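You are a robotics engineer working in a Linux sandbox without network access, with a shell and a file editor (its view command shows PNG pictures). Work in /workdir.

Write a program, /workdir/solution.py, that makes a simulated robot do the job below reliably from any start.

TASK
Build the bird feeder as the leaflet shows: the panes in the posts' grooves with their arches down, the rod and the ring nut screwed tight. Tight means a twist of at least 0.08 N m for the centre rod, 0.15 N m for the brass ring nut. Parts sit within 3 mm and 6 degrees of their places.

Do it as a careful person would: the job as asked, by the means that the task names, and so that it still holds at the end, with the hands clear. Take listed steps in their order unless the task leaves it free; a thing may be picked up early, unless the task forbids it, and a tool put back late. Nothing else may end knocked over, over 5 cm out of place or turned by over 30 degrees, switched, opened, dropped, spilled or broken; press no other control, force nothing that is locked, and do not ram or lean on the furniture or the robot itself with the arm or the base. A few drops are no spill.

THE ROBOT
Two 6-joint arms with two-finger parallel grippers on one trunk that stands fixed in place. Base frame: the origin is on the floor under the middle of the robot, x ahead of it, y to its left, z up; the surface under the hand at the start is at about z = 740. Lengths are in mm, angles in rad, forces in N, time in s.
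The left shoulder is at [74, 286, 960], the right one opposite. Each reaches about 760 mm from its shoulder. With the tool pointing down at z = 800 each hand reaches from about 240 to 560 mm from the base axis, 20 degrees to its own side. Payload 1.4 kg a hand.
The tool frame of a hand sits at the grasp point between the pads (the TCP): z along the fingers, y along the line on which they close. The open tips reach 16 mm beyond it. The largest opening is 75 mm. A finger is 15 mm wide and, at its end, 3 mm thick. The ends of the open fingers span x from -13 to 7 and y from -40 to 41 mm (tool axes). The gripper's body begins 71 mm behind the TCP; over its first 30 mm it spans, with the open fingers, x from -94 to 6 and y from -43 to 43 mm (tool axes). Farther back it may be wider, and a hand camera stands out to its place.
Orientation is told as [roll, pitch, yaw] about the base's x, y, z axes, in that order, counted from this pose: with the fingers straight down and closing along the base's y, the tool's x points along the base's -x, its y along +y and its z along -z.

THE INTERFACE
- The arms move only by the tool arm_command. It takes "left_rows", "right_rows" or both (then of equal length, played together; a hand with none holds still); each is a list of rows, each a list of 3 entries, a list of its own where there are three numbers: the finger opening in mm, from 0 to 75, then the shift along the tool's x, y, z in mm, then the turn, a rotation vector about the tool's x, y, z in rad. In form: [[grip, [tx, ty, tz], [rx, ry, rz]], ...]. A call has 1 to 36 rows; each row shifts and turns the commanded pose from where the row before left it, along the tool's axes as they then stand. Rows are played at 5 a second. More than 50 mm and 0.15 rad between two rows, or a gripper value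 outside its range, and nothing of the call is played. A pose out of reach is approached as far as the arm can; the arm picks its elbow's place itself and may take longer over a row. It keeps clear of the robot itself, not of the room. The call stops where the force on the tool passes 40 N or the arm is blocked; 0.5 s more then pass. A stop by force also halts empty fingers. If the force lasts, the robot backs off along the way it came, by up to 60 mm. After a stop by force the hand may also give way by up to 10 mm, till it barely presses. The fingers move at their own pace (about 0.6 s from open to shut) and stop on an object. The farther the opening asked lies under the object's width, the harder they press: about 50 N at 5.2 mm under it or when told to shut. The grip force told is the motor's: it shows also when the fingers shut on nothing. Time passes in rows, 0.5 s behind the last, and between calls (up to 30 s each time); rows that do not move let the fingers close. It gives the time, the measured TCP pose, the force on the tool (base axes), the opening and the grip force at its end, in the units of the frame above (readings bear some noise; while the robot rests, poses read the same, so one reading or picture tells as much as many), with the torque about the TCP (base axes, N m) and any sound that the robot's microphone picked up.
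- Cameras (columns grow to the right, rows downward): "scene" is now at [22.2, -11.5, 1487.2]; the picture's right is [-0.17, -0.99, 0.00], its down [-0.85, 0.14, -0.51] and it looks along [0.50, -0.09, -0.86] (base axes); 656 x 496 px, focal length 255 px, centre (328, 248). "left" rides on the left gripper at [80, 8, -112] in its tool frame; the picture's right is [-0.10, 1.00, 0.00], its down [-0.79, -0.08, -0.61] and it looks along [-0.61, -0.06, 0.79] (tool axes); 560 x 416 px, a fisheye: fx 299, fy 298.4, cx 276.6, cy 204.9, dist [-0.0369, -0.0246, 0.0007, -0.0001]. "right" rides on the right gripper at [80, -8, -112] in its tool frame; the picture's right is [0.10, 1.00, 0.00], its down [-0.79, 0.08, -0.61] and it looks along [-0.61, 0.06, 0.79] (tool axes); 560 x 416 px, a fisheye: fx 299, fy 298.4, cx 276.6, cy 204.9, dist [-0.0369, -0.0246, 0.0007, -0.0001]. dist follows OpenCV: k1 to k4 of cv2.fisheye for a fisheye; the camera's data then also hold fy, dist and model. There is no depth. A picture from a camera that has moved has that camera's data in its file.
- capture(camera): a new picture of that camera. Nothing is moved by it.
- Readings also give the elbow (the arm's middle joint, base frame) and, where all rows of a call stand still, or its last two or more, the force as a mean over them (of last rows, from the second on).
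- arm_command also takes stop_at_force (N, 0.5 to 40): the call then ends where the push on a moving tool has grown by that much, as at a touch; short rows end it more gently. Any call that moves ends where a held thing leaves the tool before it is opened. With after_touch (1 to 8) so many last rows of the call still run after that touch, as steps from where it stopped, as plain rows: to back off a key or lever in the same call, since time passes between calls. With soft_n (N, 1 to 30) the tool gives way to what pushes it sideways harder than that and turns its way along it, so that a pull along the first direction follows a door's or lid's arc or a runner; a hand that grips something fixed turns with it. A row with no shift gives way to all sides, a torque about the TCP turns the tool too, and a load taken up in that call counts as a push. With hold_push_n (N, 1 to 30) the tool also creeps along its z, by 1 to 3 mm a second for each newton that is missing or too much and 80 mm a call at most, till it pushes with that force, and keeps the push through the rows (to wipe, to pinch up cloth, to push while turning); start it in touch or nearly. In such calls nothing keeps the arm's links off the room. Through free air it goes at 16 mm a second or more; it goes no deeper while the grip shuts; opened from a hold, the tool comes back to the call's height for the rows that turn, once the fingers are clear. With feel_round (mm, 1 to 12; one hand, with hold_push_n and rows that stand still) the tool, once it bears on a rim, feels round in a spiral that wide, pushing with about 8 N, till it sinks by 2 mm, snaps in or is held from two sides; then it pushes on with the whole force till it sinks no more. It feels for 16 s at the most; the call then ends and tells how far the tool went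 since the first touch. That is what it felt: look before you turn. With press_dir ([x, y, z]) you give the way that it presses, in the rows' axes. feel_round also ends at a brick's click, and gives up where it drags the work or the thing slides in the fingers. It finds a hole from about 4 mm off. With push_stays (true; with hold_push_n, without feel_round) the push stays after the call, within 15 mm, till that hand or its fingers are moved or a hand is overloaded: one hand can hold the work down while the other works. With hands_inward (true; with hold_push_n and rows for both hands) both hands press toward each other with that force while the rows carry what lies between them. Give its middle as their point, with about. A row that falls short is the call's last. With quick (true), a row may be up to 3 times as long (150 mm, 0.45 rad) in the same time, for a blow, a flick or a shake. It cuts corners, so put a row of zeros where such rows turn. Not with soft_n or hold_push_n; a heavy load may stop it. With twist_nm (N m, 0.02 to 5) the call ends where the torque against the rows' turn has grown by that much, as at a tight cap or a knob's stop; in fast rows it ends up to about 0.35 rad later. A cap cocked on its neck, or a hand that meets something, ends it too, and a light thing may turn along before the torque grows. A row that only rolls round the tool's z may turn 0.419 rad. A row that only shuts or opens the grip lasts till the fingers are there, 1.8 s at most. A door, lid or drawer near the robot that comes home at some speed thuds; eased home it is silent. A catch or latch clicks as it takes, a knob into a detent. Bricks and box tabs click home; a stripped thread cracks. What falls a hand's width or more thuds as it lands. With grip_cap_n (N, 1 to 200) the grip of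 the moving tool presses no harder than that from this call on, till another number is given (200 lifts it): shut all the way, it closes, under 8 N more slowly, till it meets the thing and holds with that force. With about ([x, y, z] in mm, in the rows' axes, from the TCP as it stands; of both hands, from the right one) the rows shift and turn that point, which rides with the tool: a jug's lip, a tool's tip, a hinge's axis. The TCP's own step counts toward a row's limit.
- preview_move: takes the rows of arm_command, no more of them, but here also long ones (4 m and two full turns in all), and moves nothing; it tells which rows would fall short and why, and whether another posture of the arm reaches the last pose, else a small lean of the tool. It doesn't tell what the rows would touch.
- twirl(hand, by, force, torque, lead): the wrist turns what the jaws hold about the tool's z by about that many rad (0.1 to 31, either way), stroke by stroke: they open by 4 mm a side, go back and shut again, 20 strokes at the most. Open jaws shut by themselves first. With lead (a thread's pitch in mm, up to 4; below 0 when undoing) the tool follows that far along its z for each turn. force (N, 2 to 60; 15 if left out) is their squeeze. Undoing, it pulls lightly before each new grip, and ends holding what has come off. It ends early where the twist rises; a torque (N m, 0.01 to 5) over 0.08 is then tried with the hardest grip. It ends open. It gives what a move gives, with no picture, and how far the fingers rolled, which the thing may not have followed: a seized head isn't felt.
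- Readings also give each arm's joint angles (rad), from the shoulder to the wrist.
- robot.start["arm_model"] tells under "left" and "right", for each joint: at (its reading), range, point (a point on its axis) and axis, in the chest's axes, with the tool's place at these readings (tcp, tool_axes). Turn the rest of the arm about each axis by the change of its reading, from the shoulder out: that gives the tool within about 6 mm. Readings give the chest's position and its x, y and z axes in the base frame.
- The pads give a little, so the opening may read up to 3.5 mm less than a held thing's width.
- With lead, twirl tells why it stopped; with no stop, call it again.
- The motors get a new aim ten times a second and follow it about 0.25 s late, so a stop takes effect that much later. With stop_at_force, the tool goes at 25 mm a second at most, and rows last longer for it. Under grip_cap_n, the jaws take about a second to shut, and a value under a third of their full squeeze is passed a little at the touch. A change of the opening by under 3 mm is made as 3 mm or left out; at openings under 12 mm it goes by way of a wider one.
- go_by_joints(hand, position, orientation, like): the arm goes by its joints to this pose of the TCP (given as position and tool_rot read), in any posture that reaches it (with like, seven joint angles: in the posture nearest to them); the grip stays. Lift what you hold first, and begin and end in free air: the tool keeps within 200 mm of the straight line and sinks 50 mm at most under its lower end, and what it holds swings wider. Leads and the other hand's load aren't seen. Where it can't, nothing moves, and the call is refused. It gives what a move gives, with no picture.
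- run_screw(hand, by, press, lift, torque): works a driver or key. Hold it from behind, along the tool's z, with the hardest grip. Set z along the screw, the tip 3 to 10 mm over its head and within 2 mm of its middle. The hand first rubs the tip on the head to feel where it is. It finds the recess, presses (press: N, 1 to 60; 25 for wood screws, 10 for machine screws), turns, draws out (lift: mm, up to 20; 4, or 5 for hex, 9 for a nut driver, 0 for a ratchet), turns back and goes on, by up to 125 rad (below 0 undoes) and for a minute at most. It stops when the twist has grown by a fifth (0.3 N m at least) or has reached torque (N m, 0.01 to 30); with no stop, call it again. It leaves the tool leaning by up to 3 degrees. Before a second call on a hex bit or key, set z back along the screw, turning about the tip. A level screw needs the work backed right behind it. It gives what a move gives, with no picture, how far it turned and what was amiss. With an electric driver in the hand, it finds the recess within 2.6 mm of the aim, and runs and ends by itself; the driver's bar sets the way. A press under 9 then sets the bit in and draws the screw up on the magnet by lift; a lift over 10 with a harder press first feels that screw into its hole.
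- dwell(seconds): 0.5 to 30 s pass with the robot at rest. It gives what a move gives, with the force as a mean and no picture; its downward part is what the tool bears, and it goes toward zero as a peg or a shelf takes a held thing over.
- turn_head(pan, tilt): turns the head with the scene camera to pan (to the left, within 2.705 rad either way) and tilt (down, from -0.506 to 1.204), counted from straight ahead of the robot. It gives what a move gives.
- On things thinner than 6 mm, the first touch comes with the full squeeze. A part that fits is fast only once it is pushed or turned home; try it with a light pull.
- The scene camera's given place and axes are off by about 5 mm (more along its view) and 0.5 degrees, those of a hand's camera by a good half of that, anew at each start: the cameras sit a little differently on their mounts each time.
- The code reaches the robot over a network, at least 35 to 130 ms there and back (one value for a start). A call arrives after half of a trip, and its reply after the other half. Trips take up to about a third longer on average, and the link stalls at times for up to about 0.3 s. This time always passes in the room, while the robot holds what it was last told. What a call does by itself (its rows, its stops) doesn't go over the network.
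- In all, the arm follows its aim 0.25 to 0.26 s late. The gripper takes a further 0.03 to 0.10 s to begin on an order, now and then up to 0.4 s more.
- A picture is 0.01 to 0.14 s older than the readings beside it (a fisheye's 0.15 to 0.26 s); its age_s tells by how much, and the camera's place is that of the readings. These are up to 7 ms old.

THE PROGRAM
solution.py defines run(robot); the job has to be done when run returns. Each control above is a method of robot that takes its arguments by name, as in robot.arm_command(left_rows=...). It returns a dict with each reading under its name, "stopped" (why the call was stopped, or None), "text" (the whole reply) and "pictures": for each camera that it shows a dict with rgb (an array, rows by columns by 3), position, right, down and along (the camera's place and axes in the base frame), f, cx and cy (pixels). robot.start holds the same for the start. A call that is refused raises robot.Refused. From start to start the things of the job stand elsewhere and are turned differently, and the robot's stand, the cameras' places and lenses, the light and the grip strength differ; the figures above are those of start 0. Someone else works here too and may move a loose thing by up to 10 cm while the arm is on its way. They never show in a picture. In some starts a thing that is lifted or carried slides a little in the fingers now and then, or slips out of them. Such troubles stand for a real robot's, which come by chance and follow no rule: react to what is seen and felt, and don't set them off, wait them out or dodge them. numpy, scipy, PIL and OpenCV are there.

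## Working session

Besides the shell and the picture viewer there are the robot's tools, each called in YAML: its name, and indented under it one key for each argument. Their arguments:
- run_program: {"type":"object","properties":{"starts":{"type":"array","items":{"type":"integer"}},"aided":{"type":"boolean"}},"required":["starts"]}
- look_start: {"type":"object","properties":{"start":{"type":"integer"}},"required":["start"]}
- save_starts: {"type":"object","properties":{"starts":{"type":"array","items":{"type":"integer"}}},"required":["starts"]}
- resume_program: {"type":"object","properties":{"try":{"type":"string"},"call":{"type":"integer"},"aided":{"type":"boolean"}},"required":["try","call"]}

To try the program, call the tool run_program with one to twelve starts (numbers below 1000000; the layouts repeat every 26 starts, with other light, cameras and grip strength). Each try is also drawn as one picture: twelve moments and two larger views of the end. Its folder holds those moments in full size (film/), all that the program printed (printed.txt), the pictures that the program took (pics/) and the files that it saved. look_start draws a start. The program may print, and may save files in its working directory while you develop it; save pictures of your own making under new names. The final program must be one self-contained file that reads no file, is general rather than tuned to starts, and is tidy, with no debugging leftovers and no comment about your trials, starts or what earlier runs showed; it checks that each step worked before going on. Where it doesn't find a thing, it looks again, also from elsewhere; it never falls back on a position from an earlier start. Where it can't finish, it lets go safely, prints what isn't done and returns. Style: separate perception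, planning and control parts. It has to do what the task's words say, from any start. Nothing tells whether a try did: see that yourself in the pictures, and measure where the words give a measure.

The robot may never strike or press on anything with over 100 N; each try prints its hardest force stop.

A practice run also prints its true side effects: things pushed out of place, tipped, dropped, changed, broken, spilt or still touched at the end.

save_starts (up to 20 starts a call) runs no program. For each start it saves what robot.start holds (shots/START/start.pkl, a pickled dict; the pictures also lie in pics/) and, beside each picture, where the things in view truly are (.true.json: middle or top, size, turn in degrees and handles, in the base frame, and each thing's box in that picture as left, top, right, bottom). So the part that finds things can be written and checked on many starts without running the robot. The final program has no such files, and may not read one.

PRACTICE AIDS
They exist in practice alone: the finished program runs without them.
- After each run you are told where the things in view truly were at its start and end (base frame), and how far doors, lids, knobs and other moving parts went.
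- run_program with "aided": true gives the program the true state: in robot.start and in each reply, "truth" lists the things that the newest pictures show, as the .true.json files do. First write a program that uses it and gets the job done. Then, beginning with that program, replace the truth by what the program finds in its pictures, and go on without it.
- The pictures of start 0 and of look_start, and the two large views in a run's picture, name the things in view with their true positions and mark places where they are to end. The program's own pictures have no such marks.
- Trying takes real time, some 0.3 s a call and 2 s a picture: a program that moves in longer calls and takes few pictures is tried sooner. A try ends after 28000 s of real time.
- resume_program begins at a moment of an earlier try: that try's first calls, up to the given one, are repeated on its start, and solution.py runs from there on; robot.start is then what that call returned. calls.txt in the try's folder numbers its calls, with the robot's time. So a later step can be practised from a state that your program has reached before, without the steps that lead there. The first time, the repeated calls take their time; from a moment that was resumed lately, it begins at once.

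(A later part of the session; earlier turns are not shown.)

```bash
cd /workdir; cat src/a_geom.py src/b_shape.py src/c_robot.py src/c_things.py
```

```text
"""Builds the bird feeder with two arms, guided by the hand cameras.

The file has five parts: geometry, the shapes of the things, perception, planning, and control with the job's steps.
Lengths are in mm, angles in rad; a pose is a 4 x 4 matrix.
"""
import collections
import contextlib
import functools
import itertools
import math
import re

import cv2
import numpy as np
from scipy.sparse.csgraph import dijkstra
from scipy.spatial import ConvexHull
from scipy.spatial.transform import Rotation

cv2.setNumThreads(1)

# ======================================================================================================================
# Geometry
# ======================================================================================================================

X, Y, Z = np.eye(3)
PI = math.pi
TABLE = 740.0
TOOL_DOWN = np.diag([-1.0, 1.0, -1.0])


def vec(*values):
    return np.array(values, float)


def norm(v):
    return float(np.linalg.norm(v))


def unit(v):
    v = np.asarray(v, float)
    return v / (np.linalg.norm(v, axis=-1, keepdims=True) + 1e-12)


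def cross(a, b):
    a, b = np.asarray(a), np.asarray(b)
    return np.stack([a[..., 1] * b[..., 2] - a[..., 2] * b[..., 1], a[..., 2] * b[..., 0] - a[..., 0] * b[..., 2],
                     a[..., 0] * b[..., 1] - a[..., 1] * b[..., 0]], -1)


def wrap(angle, period=2 * PI):
    return (angle + period / 2) % period - period / 2


def rot(v):
    """The rotation matrix of a rotation vector."""
    return cv2.Rodrigues(np.asarray(v, float))[0]


def rotvec(r):
    """The rotation vector of a rotation matrix."""
    w = vec(r[2, 1] - r[1, 2], r[0, 2] - r[2, 0], r[1, 0] - r[0, 1]) / 2
    s, c = norm(w), (r[0, 0] + r[1, 1] + r[2, 2] - 1) / 2
    if c < -0.99:
        return cv2.Rodrigues(np.ascontiguousarray(r[:3, :3]))[0].ravel()
    return w * math.atan2(s, c) / s if s > 1e-9 else w


def pose(p=(0, 0, 0), r=None):
    t = np.eye(4)
    t[:3, 3] = p
    if r is not None:
        t[:3, :3] = r
    return t


def shift(x, y, z):
    return pose((x, y, z))


def turn(v):
    return pose(r=rot(v))


def flat(x, y, z, yaw):
    return pose((x, y, z), rot(Z * yaw))


def spun(t, pivot, yaw):
    """A pose turned round the upright through a point."""
    return pose(pivot, rot(Z * yaw)) @ pose(-np.asarray(pivot)) @ t


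def yaw_of(t):
    return math.atan2(t[1, 0], t[0, 0])


def inv(t):
    return pose(-t[:3, :3].T @ t[:3, 3], t[:3, :3].T)


def inv_all(ts):
    back = np.zeros_like(ts)
    back[..., :3, :3] = np.swapaxes(ts[..., :3, :3], -1, -2)
    back[..., :3, 3:] = -back[..., :3, :3] @ ts[..., :3, 3:]
    back[..., 3, 3] = 1
    return back


def carry(t, points):
    return np.asarray(points, float) @ t[:3, :3].T + t[:3, 3]


def step(v):
    """The pose of a shift v[:3] and a rotation vector v[3:]."""
    return pose(v[:3], rot(v[3:]))


def offset(a, b):
    """The step that leads from pose a to pose b, in a's axes."""
    d = inv(a) @ b
    return np.r_[d[:3, 3], rotvec(d)]


def adjoint(t):
    """Takes a small step at pose t, given in its axes, to the same motion as a step of the frame that t is given in."""
    a = np.zeros((6, 6))
    a[:3, :3] = a[3:, 3:] = t[:3, :3]
    a[:3, 3:] = cross(t[:3, 3], t[:3, :3].T).T
    return a


def between(a, b, share):
    """The pose so far along the straight way from pose a to pose b."""
    return a @ step(offset(a, b) * share)


def angle_between(a, b):
    return math.atan2(norm(cross(a, b)), float(np.dot(a, b)))


def rotation_onto(a, b):
    """The least rotation that takes direction a to direction b."""
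    return rot(unit(cross(a, b)) * angle_between(a, b))


# ======================================================================================================================
# Shapes
# ======================================================================================================================

LIT, BRINK, SKIN, ANY = range(4)


class Shape:
    """A thing's convex solids (for hiding and for collisions) and the edges by which it is found in pictures.

    A LIT edge borders a face that is brighter than what lies beyond it; so does a BRINK, which shows only while the
    next face is turned away. A SKIN edge is an outline with the thing's colour inside, an ANY edge one of any contrast.
    """

    def __init__(self, colour, grain=8.0):
        self.colour, self.grain = colour, grain
        self.solids, self.rounds, self._edges = [], [], []

    def solid(self, corners):
        corners = np.asarray(corners, float)
        planes = np.unique(ConvexHull(corners).equations.round(5), axis=0)
        self.solids.append((planes, corners, self.grain))

    def line(self, a, b, face, other, kind, pitch=4.0):
        """An edge from a to b between a face and another, both given by their normals."""
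        a, b = np.asarray(a, float), np.asarray(b, float)
        n = max(2, round(norm(b - a) / pitch))
        margin = min(0.3, 1.5 / norm(b - a))
        for s in np.linspace(margin, 1 - margin, n):
            self._edges.append(np.r_[a + s * (b - a), unit(b - a), unit(face), unit(other), kind])

    def square(self, x, y, z, half_x, half_y, hole=False, pitch=4.0):
        """The LIT border of a level face, or of a hole in it."""
        for d, e, half, length in ((X, Y, half_x, half_y), (Y, X, half_y, half_x)):
            for s in (-1, 1):
                middle = vec(x, y, z) + s * half * d
                self.line(middle - length * e, middle + length * e, Z, -s * d if hole else s * d, LIT, pitch)

    def mortise(self, x, y, z, half, chamfer):
        """A square hole with a chamfer in a level face."""
        for (d, e), s in itertools.product(((X, Y), (Y, X)), (-1, 1)):
            low, high = vec(x, y, z - chamfer) + s * half * d, vec(x, y, z) + s * (half + chamfer) * d
            self.line(low - half * e, low + half * e, Z - s * d, -s * d, LIT, 2.4)
            self.line(high - half * e, high + half * e, Z, Z - s * d, BRINK, 2.4)

    def bore(self, t, radius, chamfer=0.0):
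        """A round hole in the face that looks along the z of pose t."""
        if chamfer:
            self.circle(t @ shift(0, 0, -chamfer), radius, (-1, 1), (-1, 0), LIT)
            self.circle(t, radius + chamfer, (0, 1), (-1, 1), BRINK)
        else:
            self.circle(t, radius, (0, 1), (-1, 0), LIT)

    def circle(self, t, radius, face, other, kind):
        """A circle round the z of pose t between two faces, their normals given outward and along z."""
        for a in np.linspace(0, 2 * PI, int(np.clip(radius * 2.2 + 0.37, 12, 48)), endpoint=False):
            axes = np.array([t[:3, :3] @ vec(math.cos(a), math.sin(a), 0), t[:3, 2]])
            self._edges.append(np.r_[t[:3, 3] + radius * axes[0], cross(axes[1], axes[0]), unit(face @ axes),
                                     unit(other @ axes), kind])

    def box(self, low, high, kind=None, pitch=4.0):
        self.solid(list(itertools.product(*zip(low, high))))
        if kind is not None:
            self.edges_of_box(low, high, kind, pitch)

    def edges_of_box(self, low, high, kind, pitch):
        ends = np.sort(np.array([low, high], float), 0)
        for i, j, k in ((0, 1, 2), (1, 2, 0), (2, 0, 1)):
            for sj, sk in itertools.product((0, 1), (0, 1)):
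                a, b = ends.copy()
                a[j] = b[j] = ends[sj, j]
                a[k] = b[k] = ends[sk, k]
                self.line(a, b, np.eye(3)[j] * (2 * sj - 1), np.eye(3)[k] * (2 * sk - 1), kind, pitch)

    def cone(self, t, z0, r0, z1, r1, kind=SKIN, ends=(True, True)):
        """A cylinder or a frustum round the z of pose t."""
        a = np.linspace(0, 2 * PI, 12, endpoint=False)
        self.solid(carry(t, np.vstack([np.c_[r * np.cos(a), r * np.sin(a), np.full(12, z)]
                                       for z, r in ((z0, r0), (z1, r1))])))
        if kind is None:
            return
        self.rounds.append((t, z0, r0, z1, r1, kind))
        for shown, z, r, face in zip(ends, (z0, z1), (r0, r1), (-1, 1)):
            if shown:
                self.circle(t @ shift(0, 0, z), r, (0, face), (1, (r0 - r1) / (z1 - z0)), kind)

    def done(self):
        self.edges = np.array(self._edges).reshape(-1, 13)
        corners = np.vstack([solid[1] for solid in self.solids])
        self.low, self.high = corners.min(0), corners.max(0)
        self.middle = (self.low + self.high) / 2
        self.radius = float(np.linalg.norm(corners - self.middle, axis=1).max())
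        most = max(len(solid[0]) for solid in self.solids)
        self.planes = np.array([np.vstack([p] + [p[:1]] * (most - len(p))) for p, _, _ in self.solids])
        self.corners = corners
        return self

    def beads(self):
        """Small balls (x, y, z, radius) spread over the surface; they stand for the shape when it is moved."""
        beads = []
        for _, corners, grain in self.solids:
            points = [corners]
            for a, b, c in corners[ConvexHull(corners).simplices]:
                n = math.ceil(2 * max(norm(b - a), norm(c - a), norm(c - b)) / grain)
                u, v = np.triu_indices(n + 1)
                points.append(a + np.outer(u / n, b - a) + np.outer(1 - v / n, c - a))
            points = np.vstack(points)
            points = points[np.unique(np.floor(points / grain), axis=0, return_index=True)[1]]
            beads.append(np.c_[points, np.full(len(points), 0.35 * grain)])
        return np.vstack(beads)

    def outline(self, eye):
        """The edges that face an eye: their points, the directions along, outward and off the surface, and kinds."""
        e = self.edges
        sight = unit(eye - e[:, :3])
        face, other = (e[:, 6:9] * sight).sum(1), (e[:, 9:12] * sight).sum(1)
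        lit = e[:, 12:] <= BRINK
        shown = np.choose(np.minimum(e[:, 12], 2).astype(int), [face > 0.2, (face > 0.2) & (other < 0), face * other < 0])
        outward = unit(np.where(lit, e[:, 9:12] - e[:, 6:9] * (e[:, 6:9] * e[:, 9:12]).sum(1, keepdims=True),
                                e[:, 6:9] + e[:, 9:12]))
        rows = [np.c_[e[:, :6], outward, np.where(lit, 2 * e[:, 6:9], 0.3 * outward), e[:, 12]][shown]]
        for t, z0, r0, z1, r1, kind in self.rounds:
            x, y, z = carry(inv(t), eye)
            cosine = (r0 + (r1 - r0) * (z - z0) / (z1 - z0)) / (math.hypot(x, y) + 1e-9)
            if abs(cosine) > 0.97:
                continue
            length = math.hypot(z1 - z0, r1 - r0)
            margin = min(0.3, 1.5 / length)
            s = np.linspace(margin, 1 - margin, max(2, round(length / 3)))[:, None]
            for side in (-1, 1):
                a = math.atan2(y, x) + side * math.acos(cosine)
                out = vec(math.cos(a), math.sin(a), 0)
                p0, p1 = carry(t, [out * r0 + Z * z0, out * r1 + Z * z1])
                out = unit(t[:3, :3] @ (out + Z * (r0 - r1) / (z1 - z0)))
                rest = np.r_[unit(p1 - p0), out, 0.3 * out, kind]
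                rows.append(np.c_[p0 + s * (p1 - p0), np.tile(rest, (len(s), 1))])
        rows = np.vstack(rows)
        return rows[:, :3], rows[:, 3:6], rows[:, 6:9], rows[:, 9:12], rows[:, 12].astype(int)

    def hides(self, eye, points, swell=0.0):
        """Which points the solids hide from an eye (all in the shape's frame)."""
        normals, offsets = self.planes[..., :3], self.planes[..., 3]
        start = (normals @ eye + offsets - swell)[..., None]
        slope = normals @ (points - eye).T
        with np.errstate(divide="ignore", invalid="ignore"):
            s = -start / slope
        enter = np.where(slope < 0, s, -np.inf).max(1)
        leave = np.where(slope >= 0, s, np.inf).min(1)
        return ((enter < leave) & (enter < 1) & (leave > 0)).any(0)

    def distance(self, points):
        """A lower bound of each point's distance from the solids (in the shape's frame)."""
        return (self.planes[..., :3] @ points.T + self.planes[..., 3:]).max(1).min(0)


FINGERTIP = ((-4.5, 0, 16), (7, 0, 16))


def finger_shape(side):
    """A finger, with its pad in the plane y = 0."""
    s = Shape("dark")
    sections = [(16, -4.5, 2.5), (-14.5, -29, 6.7), (-51.6, -58, 22.2), (-62, -90, 22.5)]
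    for grain, pair in zip((4, 8, 12), zip(sections, sections[1:])):
        s.grain = grain
        s.solid([(x, side * y, z) for z, back, thick in pair for x in (back, 7) for y in (0, thick)])
    outer = [(7, side * 1.6, 14), (7, side * 6.7, -14.5), (7, side * 22.2, -51.6)]
    inner = [(-4.5, 0, 16), (-26.4, side * 0.4, -10), (-40, side * 0.7, -30)]
    for a, b in zip(outer, outer[1:]):
        s.line(a, b, X, side * Y + 0.2 * Z, SKIN, 3)
    for a, b in zip(inner, inner[1:]):
        s.line(a, b, -side * Y, Z - X, SKIN, 3)
    return s.done()


def gripper_shape():
    s = Shape("dark", 11)
    s.box((-94, -43, -98), (7, 43, -62))
    s.grain = 18
    s.cone(shift(-44, 0, 0), -200, 30, -98, 30, None)
    return s.done()


def camera_shape(side):
    """A hand camera's case and bracket, in the tool's frame."""
    s = Shape("dark", 10)
    case = pose((82, side * 8, -114.5), rot(Y * -0.66))
    s.solid(carry(case, list(itertools.product((-12, 12), (-12, 12), (-22, 0)))))
    s.solid([(x, y + dy, z + dz) for x, y, z in ((-16, 0, -124), (85, side * 8, -124))
             for dy in (-6, 6) for dz in (-6, 6)])
    return s.done()


def limb_shape(*rods):
    """A link of an arm, made of round rods, each given by its two ends and its radius."""
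    s = Shape("dark", 26)
    for a, b, radius in rods:
        s.cone(pose(a, rotation_onto(Z, vec(*b) - a)), 0, radius, norm(vec(*b) - a), radius, None)
    return s.done()


def plate_shape():
    """The plate that the arms stand on, with their feet."""
    s = Shape("dark")
    s.box((-200, -440, 787), (172, 440, 860))
    for side in (-1, 1):
        s.cone(shift(60, side * 300, 0), 857, 50, 900, 50, None)
    return s.done()


# Each part's origin is the middle of the face that it sits on when it is built in; z is up.
FLOOR, RIM, RECESS, BASE_STUD = 25.0, 39.0, 10.0, 10.0
POST_LENGTH, TENON, POST_AT = 100.0, 10.0, 45.0
ROD_LENGTH, ROD_STUD = 161.0, 25.0
FRAME_HEIGHT, ROOF_HEIGHT, ROOF_PLUG, WASHER_HEIGHT, PIN = 12.0, 53.5, 8.0, 9.5, 11.0
EAVE = FLOOR + POST_LENGTH + FRAME_HEIGHT
RIDGE, SHOULDER, TIP = EAVE + ROOF_HEIGHT, FLOOR + ROD_LENGTH, FLOOR + ROD_LENGTH + ROD_STUD
UPRIGHT, LYING = 0.0, PI / 2
SIDES = (-1, 1)
CORNERS = tuple(itertools.product(SIDES, SIDES))


def base_shape():
    s = Shape("wood", 14)
    s.box((-120, -90, 0), (120, 90, FLOOR))
    s.cone(pose(), FLOOR, 3, FLOOR + BASE_STUD, 3, None)
    for k in SIDES:
        s.box((-120, k * 76, FLOOR), (120, k * 90, RIM))
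        s.box((k * 106, -90, FLOOR), (k * 120, 90, RIM))
        s.bore(shift(k * 82, 0, FLOOR), 18.8, 1.0)
    for k, m in CORNERS:
        s.bore(shift(k * 113, m * 35, RIM), 3.5, 1.0)
        s.bore(shift(k * 35, m * 83, RIM), 3.5, 1.0)
        s.mortise(k * POST_AT, m * POST_AT, FLOOR, 4.7, 1.0)
    s.square(0, 0, RIM, 120, 90, pitch=7.7)
    s.square(0, 0, RIM, 106, 76, True, pitch=7.7)
    return s.done()


def holder_shape(long, wide, high, holes=(), bore=0.0, chamfer=0.0):
    """A wooden holder that is screwed to the table."""
    s = Shape("wood")
    s.box((-long, -wide, 0), (long, wide, high))
    s.square(0, 0, high, long, wide, pitch=5.1)
    for x, y in holes:
        s.bore(shift(x, y, high), bore, chamfer)
    return s.done()


def rod_shape(radius=6.85, length=ROD_LENGTH):
    s = Shape("steel", 5)
    s.cone(pose(), 0, radius, length, radius, ANY, (False, True))
    s.cone(pose(), length, 2.8, length + ROD_STUD, 2.8, ANY, (False, True))
    return s.done()


def cone_shape():
    s = Shape("yellow")
    s.cone(pose(), 0, 31.3, 24, 13, ends=(True, False))
    s.cone(pose(), 24, 13, 37.7, 13, ends=(False, True))
    s.bore(shift(0, 0, 37.7), 7.6)
    return s.done()


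def cup_shape(radius=17.4, high=33.6, inner=15.3):
    s = Shape("blue")
    s.cone(pose(), 0, radius, high, radius)
    s.bore(shift(0, 0, high), inner)
    return s.done()


def post_shape(half=7.85):
    """A post; its grooves face along +x and +y."""
    s = Shape("red", 5)
    s.box((-half, -half, 0), (half, half, POST_LENGTH), SKIN, 3.1)
    s.box((-3.9, -3.9, 0.7 - TENON), (3.9, 3.9, 0), SKIN, 2.3)
    s.box((-3.9, -3.9, POST_LENGTH), (3.9, 3.9, POST_LENGTH + TENON - 0.7), SKIN, 2.3)
    for (d, e), k in itertools.product(((X, Y), (Y, X)), SIDES):
        foot = half * d + 2.2 * k * e
        s.line(foot + 2 * Z, foot + (POST_LENGTH - 14) * Z, d, -k * e, LIT, 5.3)
    return s.done()


def pane_shape():
    s = Shape("glass", 6)
    s.box((-40, -1.5, 0), (40, 1.5, 98), SKIN, 3.1)
    return s.done()


def frame_shape():
    s = Shape("wood")
    for k in SIDES:
        s.box((-58, k * 30, 0), (58, k * 58, FRAME_HEIGHT))
        s.box((k * 30, -58, 0), (k * 58, 58, FRAME_HEIGHT))
    s.edges_of_box((-58, -58, 0), (58, 58, FRAME_HEIGHT), SKIN, 8.3)
    s.square(0, 0, FRAME_HEIGHT, 58, 58, pitch=6.1)
    s.square(0, 0, FRAME_HEIGHT, 30, 30, True, 5.1)
    for k, m in CORNERS:
        s.mortise(k * POST_AT, m * POST_AT, FRAME_HEIGHT, 4.7, 0.9)
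    return s.done()


def perch_shape(half=49.0, radius=6.0, high=20.0, leg=5.15):
    s = Shape("green", 5)
    s.cone(pose(Z * high, rot(Y * PI / 2)), -half, radius, half, radius)
    for k in SIDES:
        s.cone(shift(k * 35, 0, 0), 0, leg, high - radius, leg, ends=(True, False))
        s.cone(shift(k * 35, 0, 0), -PIN, 3, 0, 3, None)
    return s.done()


def roof_shape():
    s = Shape("green", 12)
    rings = [[(k * r, m * r, z) for k, m in ((1, 1), (-1, 1), (-1, -1), (1, -1))]
             for r, z in ((80, 0), (80, 3.5), (12, 38.7))]
    s.solid(np.vstack(rings))
    s.box((-29, -29, -ROOF_PLUG), (29, 29, 0))
    slopes = [rot(Z * i * PI / 2) @ vec(35.2, 0, 68) for i in range(5)]
    for i in range(4):
        s.line(rings[0][i - 1], rings[0][i], -Z, slopes[i] * (1, 1, 0), SKIN, 5.1)
        s.line(rings[1][i - 1], rings[1][i], slopes[i], slopes[i] * (1, 1, 0), SKIN, 5.1)
        s.line(rings[1][i], rings[2][i], slopes[i], slopes[i + 1], SKIN, 5.1)
    s.grain = 5
    s.cone(pose(), 38.7, 13.75, ROOF_HEIGHT, 13.75, ANY, (False, True))
    s.bore(shift(0, 0, ROOF_HEIGHT), 7.8)
    return s.done()


def washer_shape(radius=16.8, high=WASHER_HEIGHT):
    s = Shape("copper", 5)
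    s.cone(pose(), 0, radius, high, radius)
    s.bore(shift(0, 0, high), 3.5)
    return s.done()


def nut_shape(radius=12.4, high=17.6, middle=31.0, ring=11.0, wire=2.2):
    """The ring nut; its ring lies in the plane y = 0."""
    s = Shape("brass", 5)
    s.cone(pose(), 0, radius, high, radius)
    s.bore(turn(X * PI), 3.2)
    centres = [vec(ring * math.sin(a), 0, middle + ring * math.cos(a)) for a in np.arange(13) * PI / 6]
    for a, b in zip(centres, centres[1:]):
        s.cone(pose(a, rotation_onto(Z, b - a)), 0, wire, norm(b - a), wire, ends=(False, False))
    return s.done()


def joined_shape(shape, poses):
    """The solids of several like things as one shape."""
    s = Shape(shape.colour)
    for t, (_, corners, _) in itertools.product(poses, shape.solids):
        s.solid(carry(t, corners))
    return s.done()


def zone_shape(low, high):
    s = Shape("dark")
    s.box(low, high)
    return s.done()


def spins(count):
    return np.array([turn(Z * a) for a in np.linspace(0, 2 * PI, count, endpoint=False)])


def from_above(height):
    return pose(Z * height, TOOL_DOWN) @ shift(2, 0, 0)


# How a thing is turned: with which grasp and squeeze, and to which twist (N m).
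Thread = collections.namedtuple("Thread", "grasp width squeeze twist")


class Kind:
    """What is known of a sort of thing beforehand: its shape, how it may lie, and how it may be gripped.

    folds tells in how many steps round its z it looks the same (0: in any). A rest is a pose in which it stays on the
    table, and the turn after which that looks the same; the first is the usual one.
    """

    def __init__(self, name, shape, folds, squeeze=200.0, rests=(UPRIGHT,)):
        self.name, self.shape, self.folds, self.squeeze = name, shape, folds, squeeze
        self.spins = self.seat_spins = spins(folds or 24)
        self.rests = [(self.resting(turn(X * tip)), 2 * PI if tip else folds and 2 * PI / folds) for tip in rests]
        self.grasps, self.widths, self.costs = np.zeros((0, 4, 4)), np.zeros(0), np.zeros(0)
        self.thread = None

    def fits(self, catches, play, span=0.0, mate=None, entry=0.0, fall=0.0):
        """How it goes in: straight down from the height entry, onto things of the kind mate, till the height fall.

        It may catch at the heights in catches, unless its points at span from its axis are within play (x, y).
        It is lined up at the height hover, where it is still free to move.
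        """
        self.catches, self.play, self.span, self.mate = catches, vec(*play), span, mate
        self.entry, self.fall = max(entry, *catches), fall
        self.hover = self.entry if mate is not None and mate.thread else catches[0]

    def screws(self, lead_in, thread):
        """Its thread takes hold once it has gone on by lead_in."""
        self.thread, self.seat_spins = thread, spins(24)
        self.fall = self.entry - lead_in

    def resting(self, t):
        return shift(0, 0, -carry(t, self.shape.corners)[:, 2].min()) @ t

    def pinch(self, point, closing, way, width, depth, tilts, cost=0.0):
        """Adds grasps: the pads close on a point that lies so deep beyond the TCP.

        The way in is tilted round the closing line, and the fingertips never reach farther than without a tilt.
        """
        way = np.asarray(way, float)
        for tilt in tilts:
            along = rot(np.multiply(closing, tilt)) @ way
            tool = pose(point, np.c_[cross(closing, along), closing, along]) @ shift(3 - 0.4 * depth, 0, -depth)
            excess = ((carry(tool, FINGERTIP) - point) @ way).max() - (FINGERTIP[0][2] - depth)
            self.grasps = np.concatenate([self.grasps, [pose(-max(excess, 0) * way) @ tool]])
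            self.widths, self.costs = np.r_[self.widths, width], np.r_[self.costs, cost + 0.3 * min(abs(tilt), 1)]


def fan(most, pitch=0.2):
    return np.arange(-most, most + 1e-6, pitch)


BASE = Kind("base", base_shape(), 2)
for along, sign in itertools.product((-55, 0, 55), SIDES):
    BASE.pinch((along, 83, 34), sign * Y, -Z, 14, 10, fan(0.9, 0.3), abs(along) / 150)
    BASE.pinch((113, 0.6 * along, 34), sign * X, -Z, 14, 10, fan(0.9, 0.3), 0.2 + abs(along) / 150)

ROD = Kind("rod", rod_shape(), 0, rests=[LYING])
ROD.fits([BASE_STUD], (0.6, 0.6))
ROD.screws(5.0, Thread(from_above(148), 14, 30.0, 0.08))
for height, extra in ((146, 0), (115, 0.1), (80, 0.2), (40, 0.6)):
    ROD.pinch((0, 0, height), X, -Z, 14, 2 if height > 100 else 12, fan(1.6), extra)
ROD.costs += 1.5 * np.arccos(-ROD.grasps[:, 2, 2])

CONE = Kind("cone", cone_shape(), 0, rests=[UPRIGHT, 2.03])
CONE.fits([ROD_LENGTH], (1.0, 1.0), mate=ROD, entry=ROD_LENGTH + ROD_STUD, fall=15.0)
CONE.pinch((0, 0, 31), X, -Z, 26, 10, fan(1.5, 0.15))
CONE.pinch((0, 0, 33), X, -Z, 26, 12.5, fan(1.2, 0.15), 0.8)

CUP = Kind("cup", cup_shape(), 0, squeeze=20.0, rests=[UPRIGHT, LYING])
CUP.fits([RECESS], (0.8, 0.8))
CUP.pinch((0, 0, 25), X, -Z, 36, 8, fan(1.6))
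CUP.pinch((0, 0, 29), X, -Z, 36, 12.5, fan(1.2, 0.15), 0.8)

POST = Kind("post", post_shape(), 1, rests=[LYING])
POST.fits([TENON], (0.8, 0.8), 6)
for closing, (height, extra) in itertools.product((X, Y, -X, -Y), ((84, 0), (50, 0.3))):
    POST.pinch((0, 0, height), closing, -Z, 16, 2 if height > 60 else 9, fan(1.6), extra)

PANE = Kind("pane", pane_shape(), 2, rests=[LYING])
PANE.fits([POST_LENGTH], (0.9, 0.5), 39, POST, POST_LENGTH + TENON, 1.0)
for across in range(-24, 25, 4):
    PANE.pinch((across, 0, 89), Y, -Z, 3, 11, fan(1.05, 0.15), abs(across) / 100)
for across, height in itertools.product((-28, 28), (25, 55)):
    PANE.pinch((across, 0, height), Y, -np.sign(across) * X, 3, 6, fan(0.6, 0.3), 0.4)

FRAME = Kind("frame", frame_shape(), 4)
FRAME.fits([TENON], (0.9, 0.9), 45, POST, TIP - FLOOR - POST_LENGTH)
for along, sign in itertools.product((-15, 0, 15), SIDES):
    FRAME.pinch((44, along, 7.5), sign * X, -Z, 28, 12, fan(0.9, 0.15), abs(along) / 150)

PERCH = Kind("perch", perch_shape(), 2, rests=[LYING - 0.04])
PERCH.fits([PIN], (0.6, 0.7), 35)
for along, angle in itertools.product((-17, 0, 17), np.radians((-45, -30, -18, 0, 18, 30, 45))):
    PERCH.pinch((along, 0, 20), rot(X * angle) @ Y, rot(X * angle) @ -Z, 12, 10, fan(0.8), abs(along) / 100)
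for side, roll in itertools.product(SIDES, (-0.15, 0, 0.15)):
    for along in (-45, -17, 0, 17, 45):
        PERCH.pinch((along, 0, 20), rot(X * roll) @ Z * side, rot(X * roll) @ -Y * side, 12, 13.5 + 8 * abs(roll),
                    fan(0.96, 0.16), abs(along) / 100 + 2 * abs(roll))
    for along, (height, width) in itertools.product((-35, 35), ((4, 10.3), (-7, 6))):
        for closing in (X, -X):
            PERCH.pinch((along, 0, height), rot(Z * roll) @ closing, rot(Z * roll) @ -Y * side, width, 13.5 + 8 * abs(roll),
                        fan(0.96, 0.16), 0.6 + 2 * abs(roll) + (height < 0))

ROOF = Kind("roof", roof_shape(), 4)
ROOF.fits([SHOULDER + ROOF_PLUG - EAVE, ROOF_PLUG], (1.0, 1.0), 30, ROD, TIP + ROOF_PLUG - EAVE)
for angle in np.radians((0, 22.5, 45, 67.5)):
    ROOF.pinch((0, 0, 47), rot(Z * angle) @ X, -Z, 28, 11, fan(0.8))

WASHER = Kind("washer", washer_shape(), 0)
WASHER.fits([TIP - RIDGE], (0.5, 0.5), mate=ROD)
WASHER.pinch((0, 0, 6.5), X, -Z, 34, 12.5, fan(0.8, 0.1))

NUT = Kind("nut", nut_shape(), 2, rests=[LYING, UPRIGHT])
NUT.fits([TIP - RIDGE - WASHER_HEIGHT], (0.5, 0.5), mate=ROD)
NUT.screws(5.0, Thread(from_above(22.5), 25, 200.0, 0.15))
NUT.pinch((0, 0, 9), Y, -Z, 25, 10, fan(2.4))
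NUT.pinch((0, 0, 33), Y, -Z, 4.4, 4, fan(1.6))
for roll in (-0.35, 0, 0.35):
    NUT.pinch((0, 0, 9), rot(Z * roll) @ X, -Z, 25, 10, fan(2.4), abs(roll))
    NUT.pinch((0, 0, 9), rot(Z * roll) @ X, rot(Z * roll) @ Y, 25, 12.5, fan(1.0), 0.5 + abs(roll))
for side in SIDES:
    NUT.pinch((0, 0, 22), side * Z, Y, 44, 13, fan(1.0), 1.5)

PERCH_BLOCK = Kind("perch block", holder_shape(85, 55, 17, itertools.product(43 * (np.arange(4) - 1.5), (-35, 35)),
                                               3.9, 0.6), 2)
POST_RACK = Kind("post rack", holder_shape(85.5, 17, 16), 2)
PANE_RACK = Kind("pane rack", holder_shape(75, 48, 28), 2)
ROD_BLOCK = Kind("rod block", holder_shape(22, 22, 43, [(0, 0)], 8.6), 4)

# What each holder holds, how deep, and where.
STOCK = {POST_RACK: (POST, TENON, [flat(46 * i - 69, 0, 16, PI / 2) for i in range(4)]),
         PANE_RACK: (PANE, 24.0, [flat(40 * i - 60, 0, 4, PI / 2) for i in range(4)]),
         ROD_BLOCK: (ROD, 39.0, [shift(0, 0, 4)])}
PERCH_SLOTS = [flat(43 * (i - 1.5), 0, 17, PI / 2) for i in range(4)]

# The parts' places on the base, in the leaflet's order.
QUARTERS = [turn(Z * i * PI / 2) for i in range(4)]
SEATS = {ROD: [shift(0, 0, FLOOR)],
         CONE: [shift(0, 0, FLOOR)],
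         CUP: [shift(k * 82, 0, FLOOR - RECESS) for k in SIDES],
         POST: [quarter @ shift(-POST_AT, -POST_AT, FLOOR) for quarter in QUARTERS],
         PANE: [quarter @ shift(0, POST_AT, FLOOR) for quarter in QUARTERS],
         FRAME: [shift(0, 0, FLOOR + POST_LENGTH)],
         PERCH: [quarter @ shift(0, 113 if i % 2 else 83, RIM) for i, quarter in enumerate(QUARTERS)],
         ROOF: [shift(0, 0, EAVE)],
         WASHER: [shift(0, 0, RIDGE)],
         NUT: [shift(0, 0, RIDGE + WASHER_HEIGHT)]}
```

```bash
cd /workdir; cat src/e_arm.py src/f_world.py
```

```text
# ======================================================================================================================
# Perception: the arms, and the joint estimate of their errors and of the things' places
# ======================================================================================================================

class Arm:
    """An arm as a chain of nodes. Its readings follow the nominal chain, its true pose the calibrated one."""

    OFFSET, RISE, UPPER, FORE, WRIST, TOOL = 20.0, 41.0, 264.0, vec(-60, 0, 245), 74.0, vec(43.9, 0, 166.4)
    STIFFNESS = vec(80, 80, 80, 11, 10, 10)
    MOST_BEND = 2.7

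    def __init__(self, name, start):
        model = start["arm_model"][name]
        self.name, self.side = name, 1 if name == "left" else -1
        self.real = [i for i, (low, high) in enumerate(model["range"]) if high > low]
        self.low, self.high = np.array(model["range"])[self.real].T
        self.high[2] = self.MOST_BEND
        self.foot = np.add(model["point"][0], start["chest position"])
        self.axes = np.array([-self.side * Z, Y, Y, Y, -self.side * X, Y])
        flange = turn(X * self.side * PI / 2) @ pose(self.TOOL)
        self.nominal = [pose(self.foot), shift(self.OFFSET, 0, self.RISE), pose(Z * self.UPPER), pose(self.FORE),
                        pose(Z * self.WRIST), pose(), flange]
        limbs = {1: limb_shape(((0, 0, 0), (0, 0, self.UPPER + 20), 42)),
                 2: limb_shape(((-55, 0, -10), self.FORE, 36)),
                 3: limb_shape(((0, -36, 0), (0, 36, 0), 32), ((-92, 0, self.WRIST), (-30, 0, self.WRIST), 30),
                               ((-30, 0, 0), (-55, 0, 50), 26))}
        self.links, self.joints, parent = [], [], None
        for i in range(6):
            self.links.append(Node(self.nominal[i], parent))
            parent = Node(pose(), self.links[-1], limbs.get(i), "arm")
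            self.joints.append(parent)
        self.tool = Node(flange, parent, gripper_shape(), "gripper")
        self.fingers = [Node(pose(), self.tool, finger_shape(side), "finger") for side in (1, -1)]
        self.case = Node(pose(), self.tool, camera_shape(self.side), "camera")
        self.body = [self.joints[i] for i in limbs] + [self.tool, self.case] + self.fingers
        self.q, self.gap, self.held, self.pinch = np.zeros(6), 0.0, None, 0.0
        self.read(start)
        self.camera = Node(inv(self.reading) @ camera_pose(start["pictures"][name]), self.tool)

    def read(self, reply):
        """Takes in the readings; the joint angles come in coarse steps, and the tool's pose refines them."""
        q = np.array(reply[self.name + "_joint angles"])[self.real]
        t, jacobian = self.forward(q, nominal=True), self.jacobian(q)
        told = Rotation.from_euler("xyz", reply[self.name + "_tool_rot"]).as_matrix() @ TOOL_DOWN
        misfit = np.r_[reply[self.name + "_position"] - t[:3, 3], rotvec(told @ t[:3, :3].T)]
        weighted = jacobian.T * vec(1e-4, 1e-4, 1e-4, 1, 1, 1)
        self.q = q + np.linalg.solve(weighted @ jacobian + np.eye(6), weighted @ misfit)
        self.gap = float(reply[self.name + "_finger_gap"])
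        self.reading = self.forward(self.q, nominal=True)
        for joint, axis, angle in zip(self.joints, self.axes, self.q):
            joint.t = turn(axis * angle)
        for finger, side in zip(self.fingers, (1, -1)):
            finger.t = shift(0, side * self.gap / 2, 0)

    def frames(self, q, nominal=False):
        """The six joints' frames and the tool's, for any array of postures."""
        q = np.asarray(q, float)
        links = self.nominal if nominal else [node.t for node in self.links + [self.tool]]
        frames, t = [], np.eye(4)
        for i, axis in enumerate(self.axes):
            k = np.zeros((4, 4))
            k[:3, :3] = cross(axis, np.eye(3)).T
            angle = q[..., i, None, None]
            t = t @ links[i] @ (np.eye(4) + np.sin(angle) * k + (1 - np.cos(angle)) * (k @ k))
            frames.append(t)
        return frames + [t @ links[6]]

    def forward(self, q, nominal=False):
        return self.frames(q, nominal)[6]

    def jacobian(self, q):
        """How the TCP shifts and the tool turns, in the base's axes, for each joint."""
        frames = self.frames(q)
        axes = np.array([t[:3, :3] @ axis for t, axis in zip(frames, self.axes)])
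        return np.vstack([cross(axes, frames[6][:3, 3] - np.array(frames)[:6, :3, 3]).T, axes.T])

    def _solve(self, t):
        """The nominal chain's postures for an array of tool poses; out of reach, the elbow is straight."""
        wrist = t[..., :3, 3] - t[..., :3, :3] @ self.TOOL - self.foot
        yaw = np.arctan2(wrist[..., 1], wrist[..., 0])
        c, s = np.cos(yaw)[..., None], np.sin(yaw)[..., None]
        ahead, aside, up = c * t[..., 0, :3] + s * t[..., 1, :3], c * t[..., 1, :3] - s * t[..., 0, :3], t[..., 2, :3]
        swing = np.arccos(np.clip(-self.side * aside[..., 2], -1, 1))
        pitch = (np.arctan2(ahead[..., 2], up[..., 2]) + PI / 2) % (2 * PI) - PI / 2
        c, s = np.cos(pitch), np.sin(pitch)
        roll = np.arctan2(-(ahead[..., 0] * s + up[..., 0] * c) * np.cos(swing)
                          - self.side * aside[..., 0] * np.sin(swing), ahead[..., 0] * c - up[..., 0] * s)
        u = np.hypot(wrist[..., 0], wrist[..., 1]) - self.OFFSET - self.WRIST * s
        v = wrist[..., 2] - self.RISE - self.WRIST * c
        fore = norm(self.FORE)
        bend = np.arccos(np.clip((u * u + v * v - self.UPPER ** 2 - fore ** 2) / (2 * self.UPPER * fore), -1, 1))
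        shoulder = np.arctan2(u, v) - np.arctan2(fore * np.sin(bend), self.UPPER + fore * np.cos(bend))
        elbow = bend + math.atan2(-self.FORE[0], self.FORE[2])
        return np.stack([-self.side * yaw, shoulder, elbow, pitch - shoulder - elbow, swing, roll], -1)

    def inverse(self, t, rounds=4):
        """The postures that truly bring the tool to an array of poses, and how far each keeps from the limits."""
        t = np.asarray(t, float)
        aim = t
        for _ in range(rounds):
            q = self._solve(aim)
            error = inv_all(self.forward(q)) @ t
            aim = self.forward(q, nominal=True) @ error
        q = self._solve(aim)
        return q, self.room(q)

    def room(self, q):
        """How far postures keep from the joints' limits and from a straight elbow."""
        straight = math.atan2(-self.FORE[0], self.FORE[2]) + 0.15
        return np.minimum(np.minimum(q - self.low, self.high - q).min(-1), (q[..., 2] - straight) / 2)


class Estimate:
    """The covariance of the errors of all uncertain nodes: links, camera mounts and things."""

    def __init__(self):
        self.slots, self.covariance = {}, np.zeros((0, 0))

    def doubt(self, node, spread, afresh=False, axes=None):
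        """Adds uncertainty to a node: a spread along and round its own axes, or those of a pose in its frame."""
        if node not in self.slots:
            self.slots[node] = slice(len(self.covariance), len(self.covariance) + 6)
            self.covariance = np.pad(self.covariance, (0, 6))
        slot = self.slots[node]
        if afresh:
            self.covariance[slot] = self.covariance[:, slot] = 0
        root = (np.eye(6) if axes is None else adjoint(axes)) * spread
        self.covariance[slot, slot] += root @ root.T

    def fade(self, node, mean, keep, spread):
        """Lets a node's error, which is drawn anew from place to place, relax toward its mean."""
        slot = self.slots[node]
        node.t = between(mean, node.t, keep)
        self.covariance[slot] *= keep
        self.covariance[:, slot] *= keep
        self.doubt(node, np.multiply(spread, math.sqrt(1 - keep ** 2)))

    def _columns(self, node, reference):
        """How the errors move a node, in its own axes, as seen from a reference (None for the room)."""
        back, columns = inv(node.world()), np.zeros((6, len(self.covariance)))
        for sign, link in ((1, node), (-1, reference)):
            while link is not None:
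                if link in self.slots:
                    columns[:, self.slots[link]] += sign * adjoint(back @ link.world())
                link = link.parent
        return columns

    def spread(self, node, reference=None):
        columns = self._columns(node, reference)
        return columns @ self.covariance @ columns.T

    def learn(self, node, reference, before, change, after):
        """Takes in that a node's pose, seen from a reference, went from a covariance to another by some change."""
        goal = relative(node, reference) @ step(change)
        columns = self._columns(node, reference)
        gain = self.covariance @ columns.T @ np.linalg.inv(before)
        errors = gain @ change
        goal = goal @ step(columns @ errors - change)
        for _ in range(2):
            for each, slot in self.slots.items():
                each.t = each.t @ step(errors[slot])
            errors = gain @ offset(relative(node, reference), goal)
        self.covariance -= gain @ (before - after) @ gain.T
        self.covariance = (self.covariance + self.covariance.T) / 2

    def tell(self, node, reference, t, spread):
        """Takes in that a node has pose t in a reference's frame, with a spread along and round its own axes."""
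        before = self.spread(node, reference) + 1e-9 * np.eye(6)
        gain = before @ np.linalg.inv(before + np.diag(np.square(spread)))
        self.learn(node, reference, before, gain @ offset(relative(node, reference), t), before - gain @ before)

    def rehang(self, node, parent):
        """Hangs a node on another parent, where it is now."""
        slot, columns = self.slots[node], self._columns(node, parent)
        rows = columns @ self.covariance
        self.covariance[slot], self.covariance[:, slot] = rows, rows.T
        self.covariance[slot, slot] = rows @ columns.T
        node.t, node.parent = relative(node, parent), parent


class Thing(Node):
    """A part or a holder. It has to be lifted by depth to come free; seat is its place once it is built in."""

    def __init__(self, kind, t, parent=None, depth=0.0):
        super().__init__(t, parent, kind.shape, kind.name)
        self.kind, self.depth, self.seat = kind, depth, None

    def middle(self):
        return carry(self.world(), self.shape.middle)


class World:
    """The robot and the things as far as they are known, and how pictures improve on that."""

    SLACK = vec(0.15, 0.15, 0.15, 0.001, 0.001, 0.001)
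    PLAY = vec(0.6, 0.6, 0.6, 0.0025, 0.0025, 0.0025)
    SLIP = vec(6, 0.5, 6, 0.08, 0.2, 0.08)
    NUDGE = vec(4, 4, 0.5, 0, 0, 0.03)
    ASTRAY = vec(10, 10, 10, 0.04, 0.04, 0.04)

    def __init__(self, start):
        self.estimate, self.things, self.zones, self.sides, self.refuted = Estimate(), [], [], None, []
        self.left, self.right = self.arms = [Arm(name, start) for name in ("left", "right")]
        self.plate = Node(pose(), None, plate_shape(), "plate")
        self.head = Node(camera_pose(start["pictures"]["scene"]))
        self.head_camera = Node(pose(), self.head)
        self.estimate.doubt(self.head_camera, (5, 5, 8, 0.009, 0.009, 0.009))
        for arm in self.arms:
            self.doubt_links(arm)
            self.estimate.doubt(arm.tool, self.PLAY)
            self.estimate.doubt(arm.camera, (2.2, 2.2, 2.2, 0.004, 0.004, 0.004))
            view = self.view(arm.name, start["pictures"][arm.name])
            for finger in arm.fingers:
                self.measure(view, finger)

    def doubt_links(self, arm, share=1.0):
        for i, (link, axis) in enumerate(zip(arm.links, arm.axes)):
            turns = (0.003 if i else 0.013) + 0.03 * np.abs(axis)
            self.estimate.doubt(link, share * np.r_[(0.5, 0.5, 0.5) if i else (6, 4, 2), turns])

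    def read(self, reply):
        for arm in self.arms:
            before = arm.q
            arm.read(reply)
            moved = np.abs(arm.q - before).max()
            if moved > 0.003:
                self.estimate.fade(arm.tool, arm.nominal[6], 0.85 * math.exp(-moved / 0.4), self.PLAY)
            if arm.held and arm.gap < 0.45 * arm.pinch:
                self.lose(arm.held)

    def view(self, name, picture):
        if name == "scene":
            self.head.t = camera_pose(picture)
            return View(picture, self.head_camera)
        return View(picture, (self.left if name == "left" else self.right).camera)

    def other(self, arm):
        return self.left if arm is self.right else self.right

    def holder(self, thing):
        return next((arm for arm in self.arms if arm.held is thing), None)

    def of_kind(self, *kinds):
        return [thing for thing in self.things if thing.kind in kinds]

    @property
    def base(self):
        return self.of_kind(BASE)[0]

    def lay(self, thing, t, spread, twist):
        """Takes a thing to lie at pose t, give or take a level shift and a turn round the upright."""
        thing.t, thing.parent, thing.depth = t, None, 0.0
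        level = pose(thing.shape.middle, t[:3, :3].T)
        self.estimate.doubt(thing, (spread, spread, 0.1, 0.001, 0.001, twist), True, level)
        if t[2, 2] < 0.9:
            self.estimate.doubt(thing, (0.3, 0.3, 0.3, 0.03, 0.01, 0.03), axes=pose(thing.shape.middle))

    def lose(self, thing):
        """Takes a thing to lie somewhere under where it was."""
        for arm in self.arms:
            arm.held = None if arm.held is thing else arm.held
        rest = thing.kind.rests[0][0]
        x, y, _ = thing.middle() - carry(rest, thing.shape.middle)
        self.lay(thing, shift(x, y, TABLE) @ rest, 40.0, 1.0)

    def forget(self, thing):
        self.things.remove(thing)
        self.refuted.append((thing.kind, thing.middle()))

    def stand(self, thing, holder, t, depth, lean=0.02):
        """Takes a thing to stand in a holder, with some play."""
        thing.t, thing.parent, thing.depth = t, holder, depth
        self.estimate.doubt(thing, (0.7, 0.7, 0.4, lean, lean, 0.03), True)

    def grasped(self, hold, thing):
        """Takes in that a hand has shut on a thing: the pads have centred it and turned it square to them."""
        self.estimate.rehang(thing, hold.arm.tool)
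        slip = offset(hold.grasp, inv(thing.t)) * (1, 0, 1, 0, 1, 0)
        thing.t = inv(hold.grasp @ step(slip))
        self.estimate.doubt(thing, (1.2, 0.6, 1.2, 0.02, 0.04, 0.03), True, inv(thing.t))
        hold.arm.held, hold.arm.pinch = thing, hold.arm.gap

    def free_seats(self, kind):
        return [seat for seat in SEATS[kind] if not any(thing.seat is seat for thing in self.things)]

    def misfit(self, thing, seat):
        """How far the middle of a thing is from where it belongs in a seat, and how far it leans."""
        t = inv(seat) @ relative(thing, self.base)
        return carry(t, thing.shape.middle) - thing.shape.middle, angle_between(t[:3, 2], Z)

    def sits(self, thing, seat):
        way, lean = self.misfit(thing, seat)
        return norm(way) < 2.7 and lean < 0.09

    def unsure(self, node, reference=None):
        """How far a node may be from where it is thought to be."""
        return math.sqrt(np.linalg.eigvalsh(self.estimate.spread(node, reference)[:3, :3])[-1])

    def solids(self):
        return self.things + [self.plate] + self.left.body + self.right.body

    def blinds(self):
        """All that may hide a thing from a camera."""
        return [node for node in self.solids() if node.name != "camera"]

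    def try_fit(self, view, thing, extra=0.0, start=None):
        """Fits a thing in a view, within what is known of it and an extra covariance: gives a Sighting.

        With start, a pose at which it already lies on its edges, there is no wide search.
        """
        others = self.blinds()
        before = self.estimate.spread(thing, view.node) + np.diag(self.SLACK ** 2) + extra
        belief = Belief(thing, before)
        reach, twist = pixel_doubt(view, thing, before)
        if start is not None:
            thing.t, reach = start, 0
        elif reach > 4:
            turns = np.linspace(-twist, twist, 2 * int(twist / 0.03) + 1) if twist > 0.03 else (0.0,)
            slide_into_place(view, thing, belief, others, min(round(reach), 36), turns)
        trace = fit(view, thing, belief, others, (7, 5, 3, 2) if reach > 8 else (4, 3, 2))
        share, change = trace.share(), offset(belief.mean, thing.t)
        thing.t = belief.mean
        return Sighting(len(trace.points), share, change @ belief.weight @ change, reach,
                        (thing, view.node, before, change, belief.covariance))

    def measure(self, view, thing, least=0.5, wider=None, axes=None, start=None):
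        """Improves the estimate by a thing's edges in a view; tells whether the thing was seen.

        With wider, a spread along and round its axes or those of a pose in its frame, it may have moved unnoticed.
        """
        seen = self.try_fit(view, thing, start=start)
        if wider is not None and seen.count > 20 and (seen.share < 0.7 or seen.surprise > 20):
            root = (np.eye(6) if axes is None else adjoint(axes)) * wider
            moved = self.try_fit(view, thing, root @ root.T)
            if moved.share > max(least, seen.share + (-0.05 if seen.surprise > 20 else 0.15)) and moved.surprise < 30:
                self.estimate.doubt(thing, wider, axes=axes)
                seen = moved
        if seen.share < least or seen.surprise > 40:
            return False
        self.estimate.learn(*seen.result)
        return True

    def measure_held(self, view, thing):
        return self.measure(view, thing, 0.4, self.SLIP, inv(thing.t))

    def take_bearings(self, view, arm):
        """Corrects an arm's errors by the firm things that its camera shows; gives those."""
        marks = self.of_kind(BASE)
        if marks and not self.measure(view, marks[0], wider=self.NUDGE):
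            seen = self.try_fit(view, marks[0], np.diag(self.ASTRAY ** 2))
            if seen.count > 150 and seen.share > 0.75:
                self.doubt_links(arm, 0.5)
                self.estimate.doubt(marks[0], self.NUDGE)
            if seen.count <= 150 or seen.share <= 0.75 or not self.measure(view, marks[0]):
                marks = []
        marks += [thing for thing in self.of_kind(FRAME, ROOF) if thing.seat is not None and self.measure(view, thing, 0.6)]
        for holder in sorted(self.of_kind(PERCH_BLOCK, *STOCK), key=lambda thing: -len(thing.shape.edges)):
            seen = self.try_fit(view, holder)
            plain = seen.share > 0.6 if seen.reach < 8 else seen.share > 0.8 and (seen.count > 90 or marks)
            if plain and seen.surprise < 25:
                self.estimate.learn(*seen.result)
                marks.append(holder)
        return marks


Sighting = collections.namedtuple("Sighting", "count share surprise reach result")


def pixel_doubt(view, thing, covariance):
    """How far, in pixels, a thing may show from where it is expected, and how far turned."""
    t, middle = thing.world(), thing.shape.middle
    sight = carry(inv(t), view.eye()) - middle
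    moves = adjoint(pose(-middle))
    covariance = moves @ covariance @ moves.T
    across = np.eye(3) - np.outer(unit(sight), unit(sight))
    slide = math.sqrt(np.linalg.eigvalsh(across @ covariance[:3, :3] @ across)[-1])
    twist = math.sqrt(unit(sight) @ covariance[3:, 3:] @ unit(sight))
    return 3 * slide * view.focal[0] / norm(sight), min(3 * twist, 0.3)
```

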